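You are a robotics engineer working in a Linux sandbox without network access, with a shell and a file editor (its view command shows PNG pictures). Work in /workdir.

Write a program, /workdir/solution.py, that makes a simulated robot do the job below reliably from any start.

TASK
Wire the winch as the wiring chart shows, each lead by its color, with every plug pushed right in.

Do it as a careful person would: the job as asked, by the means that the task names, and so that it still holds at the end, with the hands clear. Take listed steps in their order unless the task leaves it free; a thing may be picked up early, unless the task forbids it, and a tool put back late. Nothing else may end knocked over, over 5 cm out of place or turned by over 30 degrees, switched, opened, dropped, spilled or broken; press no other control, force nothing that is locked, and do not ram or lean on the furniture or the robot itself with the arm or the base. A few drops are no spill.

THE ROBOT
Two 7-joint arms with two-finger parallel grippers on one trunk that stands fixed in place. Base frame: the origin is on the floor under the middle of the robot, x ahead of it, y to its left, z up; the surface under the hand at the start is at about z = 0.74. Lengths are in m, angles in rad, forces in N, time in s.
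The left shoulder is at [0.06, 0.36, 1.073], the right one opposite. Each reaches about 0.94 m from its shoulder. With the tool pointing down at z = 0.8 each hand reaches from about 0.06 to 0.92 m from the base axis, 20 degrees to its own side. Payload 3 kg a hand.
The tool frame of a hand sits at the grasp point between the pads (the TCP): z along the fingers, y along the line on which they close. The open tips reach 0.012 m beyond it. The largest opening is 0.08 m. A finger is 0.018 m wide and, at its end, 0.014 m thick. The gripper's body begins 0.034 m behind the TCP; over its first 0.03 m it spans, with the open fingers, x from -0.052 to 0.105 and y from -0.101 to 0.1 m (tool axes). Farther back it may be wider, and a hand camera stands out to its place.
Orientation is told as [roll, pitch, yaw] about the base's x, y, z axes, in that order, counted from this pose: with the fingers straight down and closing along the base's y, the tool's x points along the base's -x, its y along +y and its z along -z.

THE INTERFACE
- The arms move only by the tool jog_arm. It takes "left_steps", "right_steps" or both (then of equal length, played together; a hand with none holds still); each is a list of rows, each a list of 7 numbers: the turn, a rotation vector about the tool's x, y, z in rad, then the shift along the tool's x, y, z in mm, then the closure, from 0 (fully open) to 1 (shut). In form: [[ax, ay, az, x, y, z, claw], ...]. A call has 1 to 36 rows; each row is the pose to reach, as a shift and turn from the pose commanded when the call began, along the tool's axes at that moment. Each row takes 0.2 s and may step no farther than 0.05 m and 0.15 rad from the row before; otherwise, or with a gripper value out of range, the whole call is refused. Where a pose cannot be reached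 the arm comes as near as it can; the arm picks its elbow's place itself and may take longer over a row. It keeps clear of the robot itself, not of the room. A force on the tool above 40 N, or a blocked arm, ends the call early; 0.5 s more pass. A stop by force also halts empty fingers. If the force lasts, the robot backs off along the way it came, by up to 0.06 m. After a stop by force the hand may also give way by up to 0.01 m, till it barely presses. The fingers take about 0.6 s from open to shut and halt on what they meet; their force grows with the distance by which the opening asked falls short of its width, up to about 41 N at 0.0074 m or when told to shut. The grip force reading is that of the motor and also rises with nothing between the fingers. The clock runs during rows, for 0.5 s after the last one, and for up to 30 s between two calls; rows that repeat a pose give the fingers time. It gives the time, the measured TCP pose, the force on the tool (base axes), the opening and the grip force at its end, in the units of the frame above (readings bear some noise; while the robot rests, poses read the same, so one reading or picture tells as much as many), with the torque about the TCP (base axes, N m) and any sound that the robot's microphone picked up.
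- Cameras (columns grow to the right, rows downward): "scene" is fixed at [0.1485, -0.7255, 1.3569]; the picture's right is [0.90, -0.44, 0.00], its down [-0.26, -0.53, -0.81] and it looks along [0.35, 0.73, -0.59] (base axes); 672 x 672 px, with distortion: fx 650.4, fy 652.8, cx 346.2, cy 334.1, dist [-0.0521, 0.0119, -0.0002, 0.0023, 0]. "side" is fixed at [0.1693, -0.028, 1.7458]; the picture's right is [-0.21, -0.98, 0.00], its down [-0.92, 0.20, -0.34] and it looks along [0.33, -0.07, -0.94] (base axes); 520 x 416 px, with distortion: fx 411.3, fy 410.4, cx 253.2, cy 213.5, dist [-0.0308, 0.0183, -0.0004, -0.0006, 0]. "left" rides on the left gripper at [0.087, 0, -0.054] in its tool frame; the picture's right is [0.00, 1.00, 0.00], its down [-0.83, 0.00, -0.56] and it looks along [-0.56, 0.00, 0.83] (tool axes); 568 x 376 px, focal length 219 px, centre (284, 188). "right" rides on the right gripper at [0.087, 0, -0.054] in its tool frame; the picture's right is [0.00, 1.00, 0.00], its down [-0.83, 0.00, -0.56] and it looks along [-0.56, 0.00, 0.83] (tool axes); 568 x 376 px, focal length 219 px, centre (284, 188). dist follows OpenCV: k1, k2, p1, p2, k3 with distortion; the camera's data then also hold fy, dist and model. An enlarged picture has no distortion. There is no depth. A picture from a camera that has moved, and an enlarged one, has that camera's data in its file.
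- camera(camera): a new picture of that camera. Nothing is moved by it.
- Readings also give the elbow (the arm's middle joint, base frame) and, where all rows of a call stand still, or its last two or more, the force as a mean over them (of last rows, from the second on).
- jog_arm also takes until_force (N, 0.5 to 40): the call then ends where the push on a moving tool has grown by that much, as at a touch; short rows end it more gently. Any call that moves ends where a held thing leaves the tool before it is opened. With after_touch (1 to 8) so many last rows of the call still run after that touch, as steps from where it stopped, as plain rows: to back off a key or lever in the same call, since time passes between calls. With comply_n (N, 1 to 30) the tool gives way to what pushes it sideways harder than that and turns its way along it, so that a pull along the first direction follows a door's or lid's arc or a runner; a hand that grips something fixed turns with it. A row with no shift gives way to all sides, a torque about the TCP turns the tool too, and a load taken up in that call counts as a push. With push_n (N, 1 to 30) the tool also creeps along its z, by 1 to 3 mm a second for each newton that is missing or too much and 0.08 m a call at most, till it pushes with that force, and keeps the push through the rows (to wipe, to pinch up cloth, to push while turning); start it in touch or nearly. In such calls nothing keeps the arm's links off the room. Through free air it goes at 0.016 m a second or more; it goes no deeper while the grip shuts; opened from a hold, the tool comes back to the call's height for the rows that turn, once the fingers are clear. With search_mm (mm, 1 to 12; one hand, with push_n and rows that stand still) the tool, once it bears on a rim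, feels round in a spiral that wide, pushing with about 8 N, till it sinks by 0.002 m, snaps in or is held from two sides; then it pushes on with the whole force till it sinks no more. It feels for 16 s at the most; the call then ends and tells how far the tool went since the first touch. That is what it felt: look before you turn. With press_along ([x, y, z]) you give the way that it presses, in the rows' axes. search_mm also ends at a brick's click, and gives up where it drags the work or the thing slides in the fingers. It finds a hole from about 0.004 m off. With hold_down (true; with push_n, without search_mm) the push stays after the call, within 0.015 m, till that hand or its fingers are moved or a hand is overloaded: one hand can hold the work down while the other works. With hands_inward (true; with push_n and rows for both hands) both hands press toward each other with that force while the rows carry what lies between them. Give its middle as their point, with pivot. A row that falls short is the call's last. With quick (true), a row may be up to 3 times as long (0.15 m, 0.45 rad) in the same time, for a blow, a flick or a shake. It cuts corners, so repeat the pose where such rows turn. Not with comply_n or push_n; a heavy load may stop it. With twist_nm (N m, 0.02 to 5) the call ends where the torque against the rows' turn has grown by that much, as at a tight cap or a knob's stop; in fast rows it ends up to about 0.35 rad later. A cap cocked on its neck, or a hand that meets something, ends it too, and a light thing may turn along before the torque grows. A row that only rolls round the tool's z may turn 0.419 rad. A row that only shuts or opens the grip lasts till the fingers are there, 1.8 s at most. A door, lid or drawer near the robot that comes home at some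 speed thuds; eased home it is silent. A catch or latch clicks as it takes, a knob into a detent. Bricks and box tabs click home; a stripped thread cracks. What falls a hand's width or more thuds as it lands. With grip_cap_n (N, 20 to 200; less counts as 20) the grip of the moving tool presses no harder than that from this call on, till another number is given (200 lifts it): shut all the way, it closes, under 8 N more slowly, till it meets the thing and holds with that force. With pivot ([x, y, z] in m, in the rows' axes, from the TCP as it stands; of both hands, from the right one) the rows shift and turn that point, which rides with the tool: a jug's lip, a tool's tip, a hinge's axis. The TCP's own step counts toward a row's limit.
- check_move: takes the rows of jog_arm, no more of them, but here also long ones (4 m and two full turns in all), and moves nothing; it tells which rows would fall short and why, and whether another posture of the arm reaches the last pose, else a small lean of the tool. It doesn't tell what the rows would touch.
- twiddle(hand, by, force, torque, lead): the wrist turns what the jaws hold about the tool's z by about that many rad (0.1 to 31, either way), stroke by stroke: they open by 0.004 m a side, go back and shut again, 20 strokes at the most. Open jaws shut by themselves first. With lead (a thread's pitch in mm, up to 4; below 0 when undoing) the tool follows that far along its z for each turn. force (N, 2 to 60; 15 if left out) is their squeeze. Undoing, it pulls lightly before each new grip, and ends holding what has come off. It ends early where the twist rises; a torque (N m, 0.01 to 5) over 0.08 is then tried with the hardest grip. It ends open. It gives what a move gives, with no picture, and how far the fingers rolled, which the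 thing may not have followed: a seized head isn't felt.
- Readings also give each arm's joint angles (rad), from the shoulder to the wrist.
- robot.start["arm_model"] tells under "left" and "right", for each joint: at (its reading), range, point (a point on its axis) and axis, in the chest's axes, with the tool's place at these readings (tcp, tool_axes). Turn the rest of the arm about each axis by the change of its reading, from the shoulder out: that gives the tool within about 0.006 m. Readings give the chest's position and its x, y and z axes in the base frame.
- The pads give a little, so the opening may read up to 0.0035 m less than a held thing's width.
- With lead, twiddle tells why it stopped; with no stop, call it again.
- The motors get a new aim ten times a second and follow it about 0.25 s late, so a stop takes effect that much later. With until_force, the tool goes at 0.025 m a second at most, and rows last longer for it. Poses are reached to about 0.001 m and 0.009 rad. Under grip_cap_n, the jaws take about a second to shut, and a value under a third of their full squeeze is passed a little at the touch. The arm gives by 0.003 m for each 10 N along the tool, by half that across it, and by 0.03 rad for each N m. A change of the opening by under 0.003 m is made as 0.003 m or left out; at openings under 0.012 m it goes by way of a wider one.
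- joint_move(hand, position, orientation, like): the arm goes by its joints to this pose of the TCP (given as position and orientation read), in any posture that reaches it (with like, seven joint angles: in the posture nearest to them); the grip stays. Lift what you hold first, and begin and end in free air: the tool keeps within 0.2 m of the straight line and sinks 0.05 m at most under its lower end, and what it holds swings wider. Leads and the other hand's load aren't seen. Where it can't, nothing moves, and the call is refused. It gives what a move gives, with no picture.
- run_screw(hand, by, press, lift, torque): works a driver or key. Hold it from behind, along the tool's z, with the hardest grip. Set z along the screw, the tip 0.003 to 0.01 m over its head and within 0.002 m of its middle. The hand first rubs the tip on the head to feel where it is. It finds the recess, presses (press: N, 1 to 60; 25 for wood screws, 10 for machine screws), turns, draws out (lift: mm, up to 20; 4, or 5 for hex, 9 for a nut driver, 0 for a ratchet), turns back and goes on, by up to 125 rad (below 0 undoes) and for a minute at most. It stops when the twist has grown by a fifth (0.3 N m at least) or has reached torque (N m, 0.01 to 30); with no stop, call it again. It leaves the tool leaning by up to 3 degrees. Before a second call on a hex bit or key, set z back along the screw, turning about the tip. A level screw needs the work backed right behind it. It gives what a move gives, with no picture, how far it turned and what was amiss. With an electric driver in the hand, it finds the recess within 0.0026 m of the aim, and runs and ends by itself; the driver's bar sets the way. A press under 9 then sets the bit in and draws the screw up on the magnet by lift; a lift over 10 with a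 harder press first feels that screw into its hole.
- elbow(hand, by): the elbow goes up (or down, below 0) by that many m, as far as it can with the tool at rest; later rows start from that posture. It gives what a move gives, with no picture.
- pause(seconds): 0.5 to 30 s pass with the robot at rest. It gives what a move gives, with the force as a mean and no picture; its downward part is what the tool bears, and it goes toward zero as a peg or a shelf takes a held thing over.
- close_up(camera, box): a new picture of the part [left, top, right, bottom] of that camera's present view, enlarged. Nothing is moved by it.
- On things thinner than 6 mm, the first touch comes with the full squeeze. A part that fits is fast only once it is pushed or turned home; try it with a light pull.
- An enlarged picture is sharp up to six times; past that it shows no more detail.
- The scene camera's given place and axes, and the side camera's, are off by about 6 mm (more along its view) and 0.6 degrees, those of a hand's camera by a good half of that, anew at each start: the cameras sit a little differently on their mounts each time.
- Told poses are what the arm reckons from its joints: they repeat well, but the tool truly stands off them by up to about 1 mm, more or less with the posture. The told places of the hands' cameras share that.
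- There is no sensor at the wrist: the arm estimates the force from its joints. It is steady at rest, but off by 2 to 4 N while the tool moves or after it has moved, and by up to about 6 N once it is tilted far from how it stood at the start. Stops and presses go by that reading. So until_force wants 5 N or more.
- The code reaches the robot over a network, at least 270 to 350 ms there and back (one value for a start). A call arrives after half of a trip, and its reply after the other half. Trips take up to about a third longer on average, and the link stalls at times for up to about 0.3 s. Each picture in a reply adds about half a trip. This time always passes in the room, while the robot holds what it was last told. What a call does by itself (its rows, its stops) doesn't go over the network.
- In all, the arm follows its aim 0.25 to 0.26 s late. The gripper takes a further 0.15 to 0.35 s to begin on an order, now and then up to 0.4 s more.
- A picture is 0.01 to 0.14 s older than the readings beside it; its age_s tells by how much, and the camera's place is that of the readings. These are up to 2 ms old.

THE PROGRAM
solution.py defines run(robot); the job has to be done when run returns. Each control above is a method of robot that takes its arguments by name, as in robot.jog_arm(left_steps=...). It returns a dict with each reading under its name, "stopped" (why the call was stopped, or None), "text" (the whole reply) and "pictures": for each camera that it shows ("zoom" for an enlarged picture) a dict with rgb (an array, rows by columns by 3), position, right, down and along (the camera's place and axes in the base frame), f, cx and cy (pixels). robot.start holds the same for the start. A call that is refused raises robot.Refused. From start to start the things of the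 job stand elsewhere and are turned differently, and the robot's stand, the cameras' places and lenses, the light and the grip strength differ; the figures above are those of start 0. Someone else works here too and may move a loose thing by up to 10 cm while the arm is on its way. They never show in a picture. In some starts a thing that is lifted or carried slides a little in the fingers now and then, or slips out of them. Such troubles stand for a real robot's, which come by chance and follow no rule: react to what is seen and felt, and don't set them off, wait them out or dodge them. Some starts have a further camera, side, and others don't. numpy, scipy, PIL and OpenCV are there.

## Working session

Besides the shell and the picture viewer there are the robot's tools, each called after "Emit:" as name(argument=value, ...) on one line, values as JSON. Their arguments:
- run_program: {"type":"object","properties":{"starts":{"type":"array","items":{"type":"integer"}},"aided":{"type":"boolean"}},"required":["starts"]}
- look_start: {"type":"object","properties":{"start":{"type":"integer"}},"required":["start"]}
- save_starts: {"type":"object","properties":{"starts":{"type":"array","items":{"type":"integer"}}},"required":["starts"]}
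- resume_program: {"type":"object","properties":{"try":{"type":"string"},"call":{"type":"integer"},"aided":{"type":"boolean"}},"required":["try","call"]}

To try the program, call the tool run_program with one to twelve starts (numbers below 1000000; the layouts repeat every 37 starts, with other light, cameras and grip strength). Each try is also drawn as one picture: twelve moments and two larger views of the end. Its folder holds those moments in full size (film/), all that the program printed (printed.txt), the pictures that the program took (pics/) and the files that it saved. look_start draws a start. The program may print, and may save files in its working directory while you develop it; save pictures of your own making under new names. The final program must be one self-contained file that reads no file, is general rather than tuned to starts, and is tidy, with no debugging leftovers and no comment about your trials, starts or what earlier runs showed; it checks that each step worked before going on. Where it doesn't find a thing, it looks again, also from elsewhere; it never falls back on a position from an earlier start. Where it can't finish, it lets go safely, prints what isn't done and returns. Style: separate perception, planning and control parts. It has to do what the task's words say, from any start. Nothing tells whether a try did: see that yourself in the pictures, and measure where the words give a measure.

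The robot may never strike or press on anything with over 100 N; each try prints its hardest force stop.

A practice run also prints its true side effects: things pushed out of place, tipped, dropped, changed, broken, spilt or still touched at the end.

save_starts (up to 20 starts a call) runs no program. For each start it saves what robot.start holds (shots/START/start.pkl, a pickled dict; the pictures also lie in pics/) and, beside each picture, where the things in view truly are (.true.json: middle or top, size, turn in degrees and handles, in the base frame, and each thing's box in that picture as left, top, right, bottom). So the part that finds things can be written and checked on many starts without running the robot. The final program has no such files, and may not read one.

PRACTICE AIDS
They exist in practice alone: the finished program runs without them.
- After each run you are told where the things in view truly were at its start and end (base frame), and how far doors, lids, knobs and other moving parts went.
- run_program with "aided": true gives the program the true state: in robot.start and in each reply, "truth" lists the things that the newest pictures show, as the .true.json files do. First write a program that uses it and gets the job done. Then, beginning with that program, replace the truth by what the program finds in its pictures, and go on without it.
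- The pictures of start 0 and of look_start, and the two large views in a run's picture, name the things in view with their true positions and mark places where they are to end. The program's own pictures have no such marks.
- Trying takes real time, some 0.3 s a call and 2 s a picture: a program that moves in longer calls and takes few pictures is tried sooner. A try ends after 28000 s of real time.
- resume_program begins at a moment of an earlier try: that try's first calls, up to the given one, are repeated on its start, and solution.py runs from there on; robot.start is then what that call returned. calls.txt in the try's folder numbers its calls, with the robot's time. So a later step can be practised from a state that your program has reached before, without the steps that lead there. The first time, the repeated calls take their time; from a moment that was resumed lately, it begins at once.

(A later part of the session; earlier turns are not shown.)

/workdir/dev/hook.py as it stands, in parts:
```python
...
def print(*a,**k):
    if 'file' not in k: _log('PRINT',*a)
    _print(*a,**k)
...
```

Emit:
run_program(starts=[124729,975344,861336,900533,260782,904692,402441,110098,118778,703111,562917,99884])

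```text
start 124729: the program ran to its end; ended at 659 s after 321 calls; force stops 1, the hardest at 40 N; side effects: none; picture: runs/039_start124729/film.png
truly, at the start (base frame, m): green winch lead middle [0.56, 0.063, 0.743]; green bullet plug middle [0.674, 0.099, 0.747], turned -88.0 degrees; green bullet plug middle [0.677, 0.035, 0.747], turned -88.0 degrees; red winch lead middle [0.52, -0.206, 0.744]; red bullet plug middle [0.626, -0.151, 0.747], turned -78.0 degrees; red bullet plug middle [0.639, -0.214, 0.747], turned -78.0 degrees; black winch lead middle [0.55, -0.034, 0.744]; black bullet plug middle [0.669, -0.04, 0.747], turned -108.0 degrees; black bullet plug middle [0.649, -0.1, 0.747], turned -108.0 degrees; yellow winch lead middle [0.565, 0.348, 0.744]; yellow bullet plug middle [0.675, 0.395, 0.747], turned -83.0 degrees; yellow bullet plug middle [0.683, 0.331, 0.747], turned -83.0 degrees; blue winch lead middle [0.521, 0.185, 0.744]; blue bullet plug middle [0.634, 0.223, 0.747], turned -87.0 degrees; blue bullet plug middle [0.638, 0.159, 0.747], turned -87.0 degrees
truly, at the end (base frame, m): green winch lead middle [0.646, 0.323, 0.765]; green bullet plug middle [0.734, 0.445, 0.782], turned -90.0 degrees; green bullet plug middle [0.734, 0.19, 0.782], turned -90.0 degrees; red winch lead middle [0.644, 0.228, 0.763]; red bullet plug middle [0.734, 0.1, 0.782], turned -91.0 degrees; red bullet plug middle [0.734, 0.343, 0.782], turned -89.0 degrees; black winch lead middle [0.651, 0.237, 0.772]; black bullet plug middle [0.734, 0.145, 0.782], turned -91.0 degrees; black bullet plug middle [0.734, 0.287, 0.782], turned -90.0 degrees; yellow winch lead middle [0.622, -0.038, 0.763]; yellow bullet plug middle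 [0.734, 0.01, 0.782], turned -90.0 degrees; yellow bullet plug middle [0.734, -0.089, 0.782], turned -90.0 degrees; blue winch lead middle [0.641, -0.034, 0.773]; blue bullet plug middle [0.734, -0.141, 0.782], turned -91.0 degrees; blue bullet plug middle [0.734, 0.055, 0.782], turned -90.0 degrees
Trying again: stopped in row 4 (left hand): the held thing left the tool.
Trying again: stopped in row 4 (right hand): the held thing left the tool.
All plugs are home.

start 975344: the program ran to its end; ended at 647 s after 301 calls; force stops 1, the hardest at 40 N; side effects: none; picture: runs/039_start975344/film.png
truly, at the start (base frame, m): green winch lead middle [0.466, -0.024, 0.743]; green bullet plug middle [0.579, 0.016, 0.747], turned -86.0 degrees; green bullet plug middle [0.583, -0.048, 0.747], turned -86.0 degrees; red winch lead middle [0.548, -0.33, 0.744]; red bullet plug middle [0.666, -0.352, 0.747], turned -116.0 degrees; red bullet plug middle [0.638, -0.409, 0.747], turned -116.0 degrees; black winch lead middle [0.447, -0.18, 0.744]; black bullet plug middle [0.558, -0.137, 0.747], turned -85.0 degrees; black bullet plug middle [0.564, -0.2, 0.747], turned -85.0 degrees; yellow winch lead middle [0.407, 0.219, 0.744]; yellow bullet plug middle [0.52, 0.258, 0.747], turned -86.0 degrees; yellow bullet plug middle [0.524, 0.194, 0.747], turned -86.0 degrees; blue winch lead middle [0.516, 0.134, 0.744]; blue bullet plug middle [0.635, 0.147, 0.747], turned -100.0 degrees; blue bullet plug middle [0.624, 0.083, 0.747], turned -100.0 degrees
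truly, at the end (base frame, m): green winch lead middle [0.596, 0.172, 0.765]; green bullet plug middle [0.684, 0.295, 0.782], turned -90.0 degrees; green bullet plug middle [0.684, 0.04, 0.782], turned -90.0 degrees; red winch lead middle [0.595, 0.078, 0.764]; red bullet plug middle [0.684, -0.05, 0.782], turned -91.0 degrees; red bullet plug middle [0.684, 0.193, 0.782], turned -89.0 degrees; black winch lead middle [0.603, 0.087, 0.771]; black bullet plug middle [0.684, -0.005, 0.782], turned -91.0 degrees; black bullet plug middle [0.684, 0.137, 0.782], turned -89.0 degrees; yellow winch lead middle [0.572, -0.188, 0.763]; yellow bullet plug middle [0.684, -0.14, 0.782], turned -90.0 degrees; yellow bullet plug middle [0.684, -0.239, 0.782], turned -90.0 degrees; blue winch lead middle [0.589, -0.185, 0.772]; blue bullet plug middle [0.684, -0.291, 0.782], turned -91.0 degrees; blue bullet plug middle [0.684, -0.095, 0.782], turned -90.0 degrees
All plugs are home.

start 861336: the program ran to its end; ended at 710 s after 340 calls; force stops 0; side effects: none; picture: runs/039_start861336/film.png
truly, at the start (base frame, m): green winch lead middle [0.594, -0.015, 0.743]; green bullet plug middle [0.707, 0.028, 0.747], turned -83.0 degrees; green bullet plug middle [0.71, -0.036, 0.747], turned -87.0 degrees; red winch lead middle [0.546, -0.233, 0.744]; red bullet plug middle [0.665, -0.22, 0.747], turned -99.0 degrees; red bullet plug middle [0.655, -0.283, 0.747], turned -99.0 degrees; black winch lead middle [0.565, -0.099, 0.744]; black bullet plug middle [0.683, -0.101, 0.747], turned -106.0 degrees; black bullet plug middle [0.673, -0.141, 0.747], turned -97.0 degrees; yellow winch lead middle [0.513, 0.302, 0.744]; yellow bullet plug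 middle [0.632, 0.293, 0.747], turned -110.0 degrees; yellow bullet plug middle [0.611, 0.233, 0.747], turned -110.0 degrees; blue winch lead middle [0.586, 0.195, 0.744]; blue bullet plug middle [0.708, 0.196, 0.747], turned -108.0 degrees; blue bullet plug middle [0.688, 0.135, 0.747], turned -108.0 degrees
truly, at the end (base frame, m): green winch lead middle [0.695, 0.221, 0.765]; green bullet plug middle [0.784, 0.345, 0.782], turned -90.0 degrees; green bullet plug middle [0.784, 0.09, 0.782], turned -90.0 degrees; red winch lead middle [0.696, 0.13, 0.765]; red bullet plug middle [0.784, 0.0, 0.782], turned -91.0 degrees; red bullet plug middle [0.784, 0.243, 0.782], turned -89.0 degrees; black winch lead middle [0.703, 0.137, 0.771]; black bullet plug middle [0.784, 0.045, 0.782], turned -91.0 degrees; black bullet plug middle [0.784, 0.187, 0.782], turned -89.0 degrees; yellow winch lead middle [0.672, -0.137, 0.763]; yellow bullet plug middle [0.784, -0.09, 0.782], turned -90.0 degrees; yellow bullet plug middle [0.784, -0.189, 0.782], turned -90.0 degrees; blue winch lead middle [0.689, -0.136, 0.772]; blue bullet plug middle [0.784, -0.241, 0.782], turned -91.0 degrees; blue bullet plug middle [0.784, -0.045, 0.782], turned -90.0 degrees
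The green plug sits badly in the fingers or did not go in; taking it anew.
The red plug sits badly in the fingers or did not go in; taking it anew.
All plugs are home.

start 900533: the program ran to its end; ended at 667 s after 308 calls; force stops 0; side effects: none; picture: runs/039_start900533/film.png
truly, at the start (base frame, m): green winch lead middle [0.607, -0.029, 0.743]; green bullet plug middle [0.705, 0.04, 0.747], turned -71.0 degrees; green bullet plug middle [0.727, -0.021, 0.747], turned -71.0 degrees; red winch lead middle [0.583, -0.276, 0.744]; red bullet plug middle [0.702, -0.28, 0.747], turned -108.0 degrees; red bullet plug middle [0.683, -0.341, 0.747], turned -108.0 degrees; black winch lead middle [0.517, -0.124, 0.744]; black bullet plug middle [0.632, -0.092, 0.747], turned -90.0 degrees; black bullet plug middle [0.632, -0.156, 0.747], turned -90.0 degrees; yellow winch lead middle [0.525, 0.351, 0.744]; yellow bullet plug middle [0.645, 0.345, 0.747], turned -109.0 degrees; yellow bullet plug middle [0.624, 0.284, 0.747], turned -109.0 degrees; blue winch lead middle [0.598, 0.14, 0.744]; blue bullet plug middle [0.687, 0.22, 0.747], turned -64.0 degrees; blue bullet plug middle [0.716, 0.163, 0.747], turned -64.0 degrees
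truly, at the end (base frame, m): green winch lead middle [0.695, 0.221, 0.765]; green bullet plug middle [0.784, 0.345, 0.782], turned -90.0 degrees; green bullet plug middle [0.784, 0.09, 0.782], turned -90.0 degrees; red winch lead middle [0.694, 0.128, 0.764]; red bullet plug middle [0.784, 0.0, 0.782], turned -91.0 degrees; red bullet plug middle [0.784, 0.243, 0.782], turned -89.0 degrees; black winch lead middle [0.704, 0.138, 0.771]; black bullet plug middle [0.784, 0.045, 0.782], turned -91.0 degrees; black bullet plug middle [0.784, 0.187, 0.782], turned -89.0 degrees; yellow winch lead middle [0.672, -0.139, 0.762]; yellow bullet plug middle [0.784, -0.09, 0.782], turned -90.0 degrees; yellow bullet plug middle [0.784, -0.189, 0.782], turned -90.0 degrees; blue winch lead middle [0.688, -0.134, 0.771]; blue bullet plug middle [0.784, -0.241, 0.782], turned -91.0 degrees; blue bullet plug middle [0.784, -0.045, 0.782], turned -90.0 degrees
All plugs are home.

start 260782: the program ran to its end; ended at 649 s after 307 calls; force stops 0; side effects: none; picture: runs/039_start260782/film.png
truly, at the start (base frame, m): green winch lead middle [0.59, 0.0, 0.743]; green bullet plug middle [0.711, 0.021, 0.747], turned -95.0 degrees; green bullet plug middle [0.7, -0.041, 0.747], turned -95.0 degrees; red winch lead middle [0.631, -0.327, 0.744]; red bullet plug middle [0.75, -0.308, 0.747], turned -97.0 degrees; red bullet plug middle [0.742, -0.372, 0.747], turned -97.0 degrees; black winch lead middle [0.594, -0.122, 0.744]; black bullet plug middle [0.709, -0.148, 0.747], turned -117.0 degrees; black bullet plug middle [0.689, -0.193, 0.747], turned -113.0 degrees; yellow winch lead middle [0.6, 0.345, 0.744]; yellow bullet plug middle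 [0.716, 0.316, 0.747], turned -120.0 degrees; yellow bullet plug middle [0.685, 0.26, 0.747], turned -120.0 degrees; blue winch lead middle [0.571, 0.128, 0.744]; blue bullet plug middle [0.684, 0.168, 0.747], turned -86.0 degrees; blue bullet plug middle [0.688, 0.104, 0.747], turned -86.0 degrees
truly, at the end (base frame, m): green winch lead middle [0.695, 0.221, 0.765]; green bullet plug middle [0.784, 0.345, 0.782], turned -90.0 degrees; green bullet plug middle [0.784, 0.09, 0.782], turned -90.0 degrees; red winch lead middle [0.694, 0.127, 0.764]; red bullet plug middle [0.784, 0.0, 0.782], turned -91.0 degrees; black winch lead middle [0.705, 0.138, 0.77]; black bullet plug middle [0.784, 0.045, 0.782], turned -91.0 degrees; black bullet plug middle [0.784, 0.187, 0.782], turned -90.0 degrees; yellow winch lead middle [0.672, -0.137, 0.763]; yellow bullet plug middle [0.784, -0.09, 0.782], turned -90.0 degrees; yellow bullet plug middle [0.784, -0.189, 0.782], turned -90.0 degrees; blue winch lead middle [0.688, -0.135, 0.772]; blue bullet plug middle [0.784, -0.241, 0.782], turned -91.0 degrees; blue bullet plug middle [0.784, -0.045, 0.782], turned -90.0 degrees
All plugs are home.

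start 904692: the program ran to its end; ended at 659 s after 311 calls; force stops 0; side effects: none; picture: runs/039_start904692/film.png
truly, at the start (base frame, m): green winch lead middle [0.574, 0.101, 0.743]; green bullet plug middle [0.682, 0.152, 0.747], turned -80.0 degrees; green bullet plug middle [0.693, 0.089, 0.747], turned -81.0 degrees; red winch lead middle [0.544, -0.201, 0.744]; red bullet plug middle [0.645, -0.136, 0.747], turned -73.0 degrees; red bullet plug middle [0.664, -0.198, 0.747], turned -73.0 degrees; black winch lead middle [0.562, 0.04, 0.746]; black bullet plug middle [0.666, -0.014, 0.747], turned -131.0 degrees; black bullet plug middle [0.639, -0.048, 0.747], turned -125.0 degrees; yellow winch lead middle [0.52, 0.418, 0.744]; yellow bullet plug middle [0.638, 0.437, 0.747], turned -97.0 degrees; yellow bullet plug middle [0.63, 0.373, 0.747], turned -97.0 degrees; blue winch lead middle [0.597, 0.283, 0.744]; blue bullet plug middle [0.716, 0.278, 0.747], turned -108.0 degrees; blue bullet plug middle [0.696, 0.217, 0.747], turned -108.0 degrees
truly, at the end (base frame, m): green winch lead middle [0.694, 0.32, 0.766]; green bullet plug middle [0.784, 0.445, 0.782], turned -90.0 degrees; green bullet plug middle [0.784, 0.19, 0.782], turned -90.0 degrees; red winch lead middle [0.694, 0.226, 0.765]; red bullet plug middle [0.784, 0.1, 0.782], turned -91.0 degrees; red bullet plug middle [0.784, 0.343, 0.782], turned -89.0 degrees; black winch lead middle [0.705, 0.237, 0.77]; black bullet plug middle [0.784, 0.145, 0.782], turned -91.0 degrees; black bullet plug middle [0.784, 0.287, 0.782], turned -89.0 degrees; yellow winch lead middle [0.672, -0.038, 0.763]; yellow bullet plug middle [0.784, 0.01, 0.782],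 turned -90.0 degrees; yellow bullet plug middle [0.784, -0.089, 0.782], turned -90.0 degrees; blue winch lead middle [0.69, -0.034, 0.772]; blue bullet plug middle [0.784, -0.141, 0.782], turned -90.0 degrees; blue bullet plug middle [0.784, 0.055, 0.782], turned -90.0 degrees
Trying again: stopped in row 4 (left hand): the held thing left the tool.
All plugs are home.

start 402441: the program ran to its end; ended at 627 s after 303 calls; force stops 0; side effects: none; picture: runs/039_start402441/film.png
truly, at the start (base frame, m): green winch lead middle [0.443, 0.097, 0.743]; green bullet plug middle [0.566, 0.077, 0.747], turned -129.0 degrees; green bullet plug middle [0.525, 0.027, 0.747], turned -129.0 degrees; red winch lead middle [0.393, -0.262, 0.744]; red bullet plug middle [0.511, -0.239, 0.747], turned -95.0 degrees; red bullet plug middle [0.506, -0.302, 0.747], turned -95.0 degrees; black winch lead middle [0.493, -0.144, 0.744]; black bullet plug middle [0.571, -0.054, 0.747], turned -57.0 degrees; black bullet plug middle [0.606, -0.107, 0.747], turned -57.0 degrees; yellow winch lead middle [0.395, 0.395, 0.744]; yellow bullet plug middle [0.514, 0.405, 0.747], turned -101.0 degrees; yellow bullet plug middle [0.502, 0.342, 0.747], turned -101.0 degrees; blue winch lead middle [0.388, 0.165, 0.744]; blue bullet plug middle [0.493, 0.221, 0.747], turned -78.0 degrees; blue bullet plug middle [0.507, 0.158, 0.747], turned -78.0 degrees
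truly, at the end (base frame, m): green winch lead middle [0.545, 0.27, 0.765]; green bullet plug middle [0.634, 0.395, 0.782], turned -90.0 degrees; green bullet plug middle [0.634, 0.14, 0.782], turned -90.0 degrees; red winch lead middle [0.544, 0.178, 0.764]; red bullet plug middle [0.634, 0.05, 0.782], turned -91.0 degrees; red bullet plug middle [0.634, 0.293, 0.782], turned -89.0 degrees; black winch lead middle [0.552, 0.186, 0.771]; black bullet plug middle [0.634, 0.095, 0.782], turned -91.0 degrees; black bullet plug middle [0.634, 0.237, 0.782], turned -89.0 degrees; yellow winch lead middle [0.522, -0.089, 0.762]; yellow bullet plug middle [0.634, -0.04, 0.782], turned -90.0 degrees; yellow bullet plug middle [0.634, -0.139, 0.782], turned -90.0 degrees; blue winch lead middle [0.538, -0.086, 0.771]; blue bullet plug middle [0.634, -0.191, 0.782], turned -90.0 degrees; blue bullet plug middle [0.634, 0.005, 0.782], turned -90.0 degrees
All plugs are home.

start 110098: the program ran to its end; ended at 639 s after 302 calls; force stops 0; side effects: none; picture: runs/039_start110098/film.png
truly, at the start (base frame, m): green winch lead middle [0.576, 0.035, 0.743]; green bullet plug middle [0.683, 0.103, 0.747], turned -70.0 degrees; green bullet plug middle [0.68, 0.059, 0.747], turned -58.0 degrees; red winch lead middle [0.615, -0.129, 0.744]; red bullet plug middle [0.73, -0.163, 0.747], turned -122.0 degrees; red bullet plug middle [0.695, -0.217, 0.747], turned -122.0 degrees; black winch lead middle [0.592, -0.039, 0.745]; black bullet plug middle [0.711, -0.035, 0.747], turned -102.0 degrees; black bullet plug middle [0.701, -0.077, 0.747], turned -95.0 degrees; yellow winch lead middle [0.56, 0.334, 0.744]; yellow bullet plug middle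 [0.654, 0.408, 0.747], turned -67.0 degrees; yellow bullet plug middle [0.679, 0.349, 0.747], turned -67.0 degrees; blue winch lead middle [0.609, 0.155, 0.744]; blue bullet plug middle [0.713, 0.215, 0.747], turned -75.0 degrees; blue bullet plug middle [0.729, 0.153, 0.747], turned -75.0 degrees
truly, at the end (base frame, m): green winch lead middle [0.695, 0.321, 0.764]; green bullet plug middle [0.784, 0.445, 0.782], turned -90.0 degrees; green bullet plug middle [0.784, 0.19, 0.782], turned -90.0 degrees; red winch lead middle [0.695, 0.228, 0.764]; red bullet plug middle [0.784, 0.1, 0.782], turned -91.0 degrees; red bullet plug middle [0.784, 0.343, 0.782], turned -90.0 degrees; black winch lead middle [0.705, 0.237, 0.77]; black bullet plug middle [0.784, 0.145, 0.782], turned -91.0 degrees; black bullet plug middle [0.784, 0.287, 0.782], turned -89.0 degrees; yellow winch lead middle [0.672, -0.038, 0.762]; yellow bullet plug middle [0.784, 0.01, 0.782], turned -90.0 degrees; yellow bullet plug middle [0.784, -0.089, 0.782], turned -90.0 degrees; blue winch lead middle [0.688, -0.035, 0.771]; blue bullet plug middle [0.784, -0.141, 0.782], turned -91.0 degrees; blue bullet plug middle [0.784, 0.055, 0.782], turned -90.0 degrees
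All plugs are home.

start 118778: the program ran to its end; ended at 625 s after 299 calls; force stops 0; side effects: none; picture: runs/039_start118778/film.png
truly, at the start (base frame, m): green winch lead middle [0.548, 0.133, 0.743]; green bullet plug middle [0.658, 0.181, 0.747], turned -82.0 degrees; green bullet plug middle [0.667, 0.118, 0.747], turned -82.0 degrees; red winch lead middle [0.508, -0.162, 0.744]; red bullet plug middle [0.628, -0.159, 0.747], turned -104.0 degrees; red bullet plug middle [0.612, -0.221, 0.747], turned -104.0 degrees; black winch lead middle [0.507, 0.03, 0.744]; black bullet plug middle [0.626, 0.044, 0.747], turned -99.0 degrees; black bullet plug middle [0.617, -0.02, 0.747], turned -99.0 degrees; yellow winch lead middle [0.456, 0.326, 0.746]; yellow bullet plug middle [0.541, 0.418, 0.747], turned -55.0 degrees; yellow bullet plug middle [0.563, 0.361, 0.748], turned -55.0 degrees; blue winch lead middle [0.497, 0.256, 0.746]; blue bullet plug middle [0.608, 0.285, 0.748], turned -92.0 degrees; blue bullet plug middle [0.615, 0.226, 0.747], turned -91.0 degrees
truly, at the end (base frame, m): green winch lead middle [0.645, 0.322, 0.765]; green bullet plug middle [0.734, 0.445, 0.782], turned -90.0 degrees; green bullet plug middle [0.734, 0.19, 0.782], turned -90.0 degrees; red winch lead middle [0.645, 0.228, 0.763]; red bullet plug middle [0.734, 0.1, 0.782], turned -91.0 degrees; red bullet plug middle [0.734, 0.343, 0.782], turned -90.0 degrees; black winch lead middle [0.655, 0.238, 0.771]; black bullet plug middle [0.734, 0.145, 0.782], turned -91.0 degrees; black bullet plug middle [0.734, 0.287, 0.782], turned -89.0 degrees; yellow winch lead middle [0.622, -0.038, 0.764]; yellow bullet plug middle [0.734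, 0.01, 0.782], turned -90.0 degrees; yellow bullet plug middle [0.734, -0.089, 0.782], turned -90.0 degrees; blue winch lead middle [0.639, -0.036, 0.772]; blue bullet plug middle [0.734, -0.141, 0.782], turned -90.0 degrees; blue bullet plug middle [0.734, 0.055, 0.782], turned -90.0 degrees
All plugs are home.

start 703111: the program ran to its end; ended at 592 s after 291 calls; force stops 0; side effects: none; picture: runs/039_start703111/film.png
truly, at the start (base frame, m): green winch lead middle [0.416, -0.048, 0.743]; green bullet plug middle [0.536, -0.038, 0.747], turned -101.0 degrees; green bullet plug middle [0.524, -0.101, 0.747], turned -101.0 degrees; red winch lead middle [0.411, -0.377, 0.744]; red bullet plug middle [0.509, -0.308, 0.747], turned -70.0 degrees; red bullet plug middle [0.53, -0.368, 0.747], turned -70.0 degrees; black winch lead middle [0.429, -0.222, 0.744]; black bullet plug middle [0.54, -0.177, 0.747], turned -83.0 degrees; black bullet plug middle [0.547, -0.241, 0.747], turned -83.0 degrees; yellow winch lead middle [0.417, 0.24, 0.744]; yellow bullet plug middle [0.529, 0.282, 0.747], turned -85.0 degrees; yellow bullet plug middle [0.534, 0.218, 0.747], turned -85.0 degrees; blue winch lead middle [0.435, 0.089, 0.744]; blue bullet plug middle [0.527, 0.165, 0.747], turned -66.0 degrees; blue bullet plug middle [0.553, 0.106, 0.747], turned -66.0 degrees
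truly, at the end (base frame, m): green winch lead middle [0.545, 0.172, 0.765]; green bullet plug middle [0.634, 0.295, 0.782], turned -90.0 degrees; green bullet plug middle [0.634, 0.04, 0.782], turned -90.0 degrees; red winch lead middle [0.544, 0.078, 0.764]; red bullet plug middle [0.634, -0.05, 0.782], turned -91.0 degrees; red bullet plug middle [0.634, 0.193, 0.782], turned -90.0 degrees; black winch lead middle [0.555, 0.089, 0.77]; black bullet plug middle [0.634, -0.005, 0.782], turned -91.0 degrees; black bullet plug middle [0.634, 0.137, 0.782], turned -90.0 degrees; yellow winch lead middle [0.522, -0.188, 0.763]; yellow bullet plug middle [0.634, -0.14, 0.782], turned -90.0 degrees; yellow bullet plug middle [0.634, -0.239, 0.782], turned -90.0 degrees; blue winch lead middle [0.541, -0.186, 0.772]; blue bullet plug middle [0.634, -0.291, 0.782], turned -91.0 degrees; blue bullet plug middle [0.634, -0.095, 0.782], turned -90.0 degrees
All plugs are home.

start 562917: the program ran to its end; ended at 733 s after 349 calls; force stops 0; side effects: none; picture: runs/039_start562917/film.png
truly, at the start (base frame, m): green winch lead middle [0.439, 0.038, 0.743]; green bullet plug middle [0.558, 0.057, 0.747], turned -97.0 degrees; green bullet plug middle [0.55, -0.007, 0.747], turned -97.0 degrees; red winch lead middle [0.467, -0.189, 0.744]; red bullet plug middle [0.585, -0.169, 0.747], turned -96.0 degrees; red bullet plug middle [0.579, -0.233, 0.747], turned -96.0 degrees; black winch lead middle [0.374, -0.059, 0.744]; black bullet plug middle [0.494, -0.055, 0.747], turned -104.0 degrees; black bullet plug middle [0.479, -0.117, 0.747], turned -104.0 degrees; yellow winch lead middle [0.456, 0.372, 0.744]; yellow bullet plug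 middle [0.574, 0.388, 0.747], turned -98.0 degrees; yellow bullet plug middle [0.566, 0.325, 0.747], turned -98.0 degrees; blue winch lead middle [0.449, 0.191, 0.744]; blue bullet plug middle [0.565, 0.222, 0.747], turned -91.0 degrees; blue bullet plug middle [0.564, 0.158, 0.747], turned -91.0 degrees
truly, at the end (base frame, m): green winch lead middle [0.545, 0.271, 0.765]; green bullet plug middle [0.634, 0.395, 0.782], turned -90.0 degrees; green bullet plug middle [0.634, 0.14, 0.782], turned -90.0 degrees; red winch lead middle [0.545, 0.178, 0.764]; red bullet plug middle [0.634, 0.05, 0.782], turned -91.0 degrees; red bullet plug middle [0.634, 0.293, 0.782], turned -90.0 degrees; black winch lead middle [0.556, 0.189, 0.77]; black bullet plug middle [0.634, 0.095, 0.782], turned -91.0 degrees; black bullet plug middle [0.634, 0.237, 0.782], turned -90.0 degrees; yellow winch lead middle [0.522, -0.088, 0.763]; yellow bullet plug middle [0.634, -0.04, 0.782], turned -90.0 degrees; yellow bullet plug middle [0.634, -0.139, 0.782], turned -90.0 degrees; blue winch lead middle [0.54, -0.084, 0.772]; blue bullet plug middle [0.634, -0.191, 0.782], turned -90.0 degrees; blue bullet plug middle [0.634, 0.005, 0.782], turned -90.0 degrees
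Trying again: stopped in row 4 (left hand): the held thing left the tool.
Trying again: stopped in row 4 (left hand): the held thing left the tool.
All plugs are home.

start 99884: the program ran to its end; ended at 740 s after 347 calls; force stops 1, the hardest at 40 N; side effects: none; picture: runs/039_start99884/film.png
truly, at the start (base frame, m): green winch lead middle [0.526, 0.138, 0.743]; green bullet plug middle [0.642, 0.107, 0.747], turned -121.0 degrees; green bullet plug middle [0.609, 0.052, 0.747], turned -121.0 degrees; red winch lead middle [0.474, -0.173, 0.746]; red bullet plug middle [0.578, -0.23, 0.748], turned -133.0 degrees; red bullet plug middle [0.543, -0.27, 0.747], turned -130.0 degrees; black winch lead middle [0.513, -0.127, 0.744]; black bullet plug middle [0.584, -0.031, 0.747], turned -53.0 degrees; black bullet plug middle [0.623, -0.081, 0.747], turned -52.0 degrees; yellow winch lead middle [0.447, 0.226, 0.743]; yellow bullet plug middle [0.559, 0.267, 0.747], turned -85.0 degrees; yellow bullet plug middle [0.564, 0.203, 0.747], turned -85.0 degrees; blue winch lead middle [0.567, 0.219, 0.751]; blue bullet plug middle [0.683, 0.242, 0.747], turned -96.0 degrees; blue bullet plug middle [0.677, 0.178, 0.747], turned -96.0 degrees
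truly, at the end (base frame, m): green winch lead middle [0.646, 0.273, 0.764]; green bullet plug middle [0.734, 0.395, 0.782], turned -90.0 degrees; green bullet plug middle [0.734, 0.14, 0.782], turned -90.0 degrees; red winch lead middle [0.645, 0.178, 0.763]; red bullet plug middle [0.734, 0.05, 0.782], turned -91.0 degrees; red bullet plug middle [0.734, 0.293, 0.782], turned -90.0 degrees; black winch lead middle [0.653, 0.186, 0.771]; black bullet plug middle [0.734, 0.095, 0.782], turned -91.0 degrees; black bullet plug middle [0.734, 0.237, 0.782], turned -90.0 degrees; yellow winch lead middle [0.622, -0.088, 0.762]; yellow bullet plug middle [0.734, -0.04, 0.782], turned -90.0 degrees; yellow bullet plug middle [0.734, -0.139, 0.782], turned -90.0 degrees; blue winch lead middle [0.636, -0.086, 0.774]; blue bullet plug middle [0.734, -0.191, 0.782], turned -90.0 degrees; blue bullet plug middle [0.734, 0.005, 0.782], turned -90.0 degrees
All plugs are home.
```

View /workdir/runs/039_start260782/film.png

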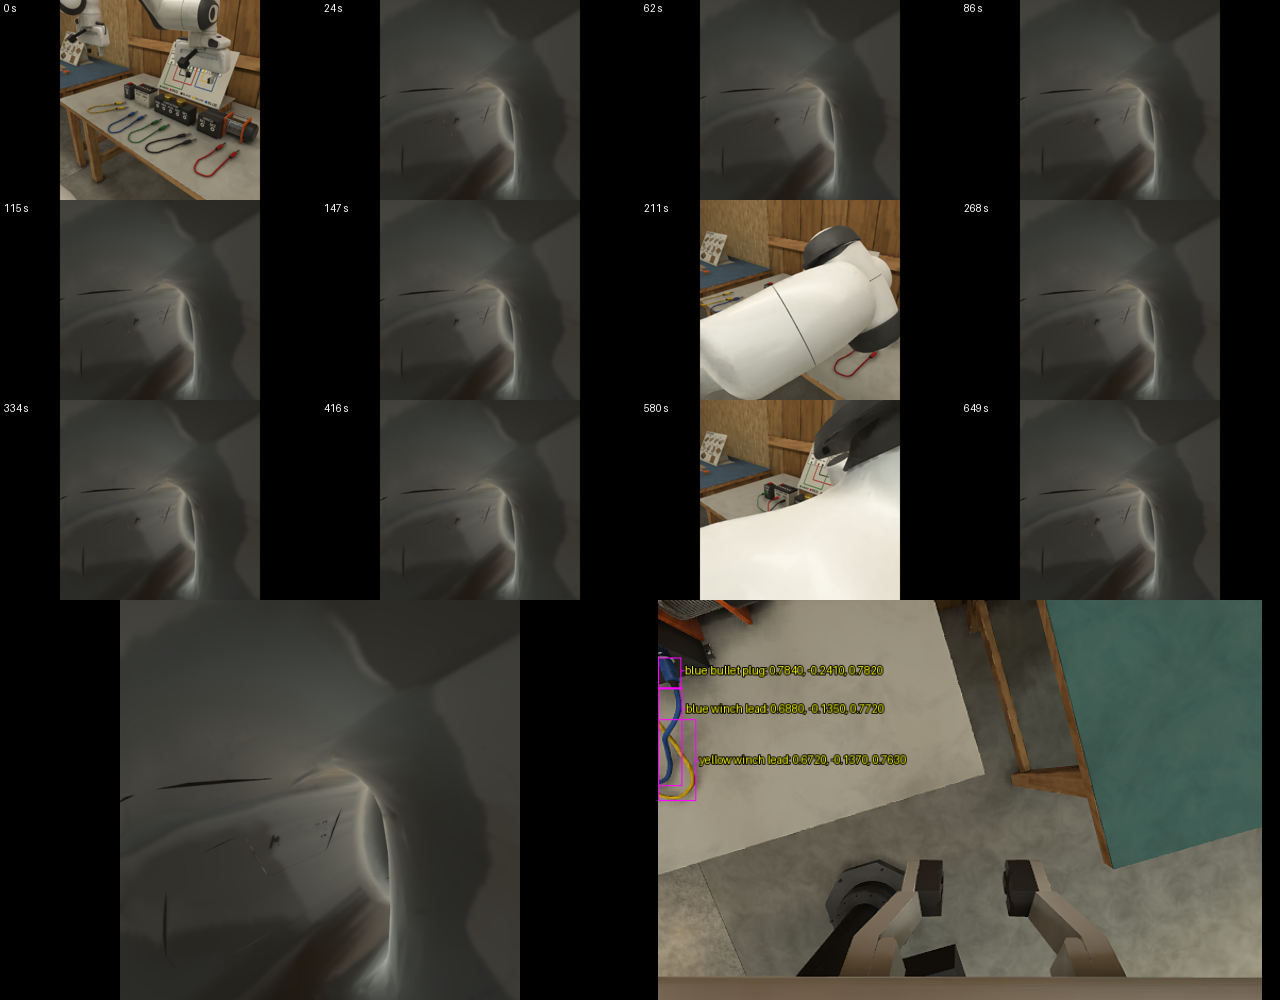

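```bash
cd /workdir && ls runs/039_start260782/film; ls runs/039_start260782/pics | tail -12; tail -12 runs/039_start260782/calls.txt | cut -c1-220; cat runs/039_start260782/printed.txt
```

```text
00_0s.png
01_24s.png
02_62s.png
03_86s.png
04_115s.png
05_147s.png
06_211s.png
07_268s.png
08_334s.png
09_416s.png
10_580s.png
11_649s.png
338_zoom.json
338_zoom.png
343_zoom.json
343_zoom.png
345_zoom.json
345_zoom.png
347_zoom.json
347_zoom.png
349_zoom.json
349_zoom.png
351_zoom.json
351_zoom.png
296 632.7 s close_up
297 634.8 s joint_move
298 635.2 s close_up
299 637.2 s joint_move
300 637.7 s close_up
301 639.6 s joint_move
302 640.0 s close_up
303 642.1 s joint_move
304 642.5 s close_up
305 644.0 s jog_arm
306 645.1 s jog_arm
307 649.3 s joint_move
All plugs are home.
```

```bash
cd /workdir && python3 -c "
from PIL import Image
import glob
fs=sorted(glob.glob('runs/039_start260782/pics/*_zoom.png'))[-5:]
ims=[Image.open(f).convert('RGB') for f in fs]
print([(f,i.size) for f,i in zip(fs,ims)])
W=640
ims=[i.resize((W,int(i.height*W/i.width))) for i in ims]
H=max(i.height for i in ims)
o=Image.new('RGB',(W*3,H*2))
for k,i in enumerate(ims): o.paste(i,((k%3)*W,(k//3)*H))
o.save('v/end260782.png')
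"; cat runs/039_start260782/pics/000_scene.json 2>/dev/null | head -30
```

```text
[('runs/039_start260782/pics/343_zoom.png', (568, 376)), ('runs/039_start260782/pics/345_zoom.png', (568, 376)), ('runs/039_start260782/pics/347_zoom.png', (568, 376)), ('runs/039_start260782/pics/349_zoom.png', (568, 376)), ('runs/039_start260782/pics/351_zoom.png', (568, 376))]
{"position": [0.0673, -0.5902, 1.2765], "right": [0.6699, -0.7425, 0.0], "down": [-0.314, -0.2833, -0.9062], "along": [0.6728, 0.607, -0.4229], "f": 704.1, "cx": 346.2, "cy": 334.1, "fy": 706.8, "dist": [-0.0521, 0.0119, -0.0002, 0.0023, 0], "model": "radial", "age_s": 0.105}
```

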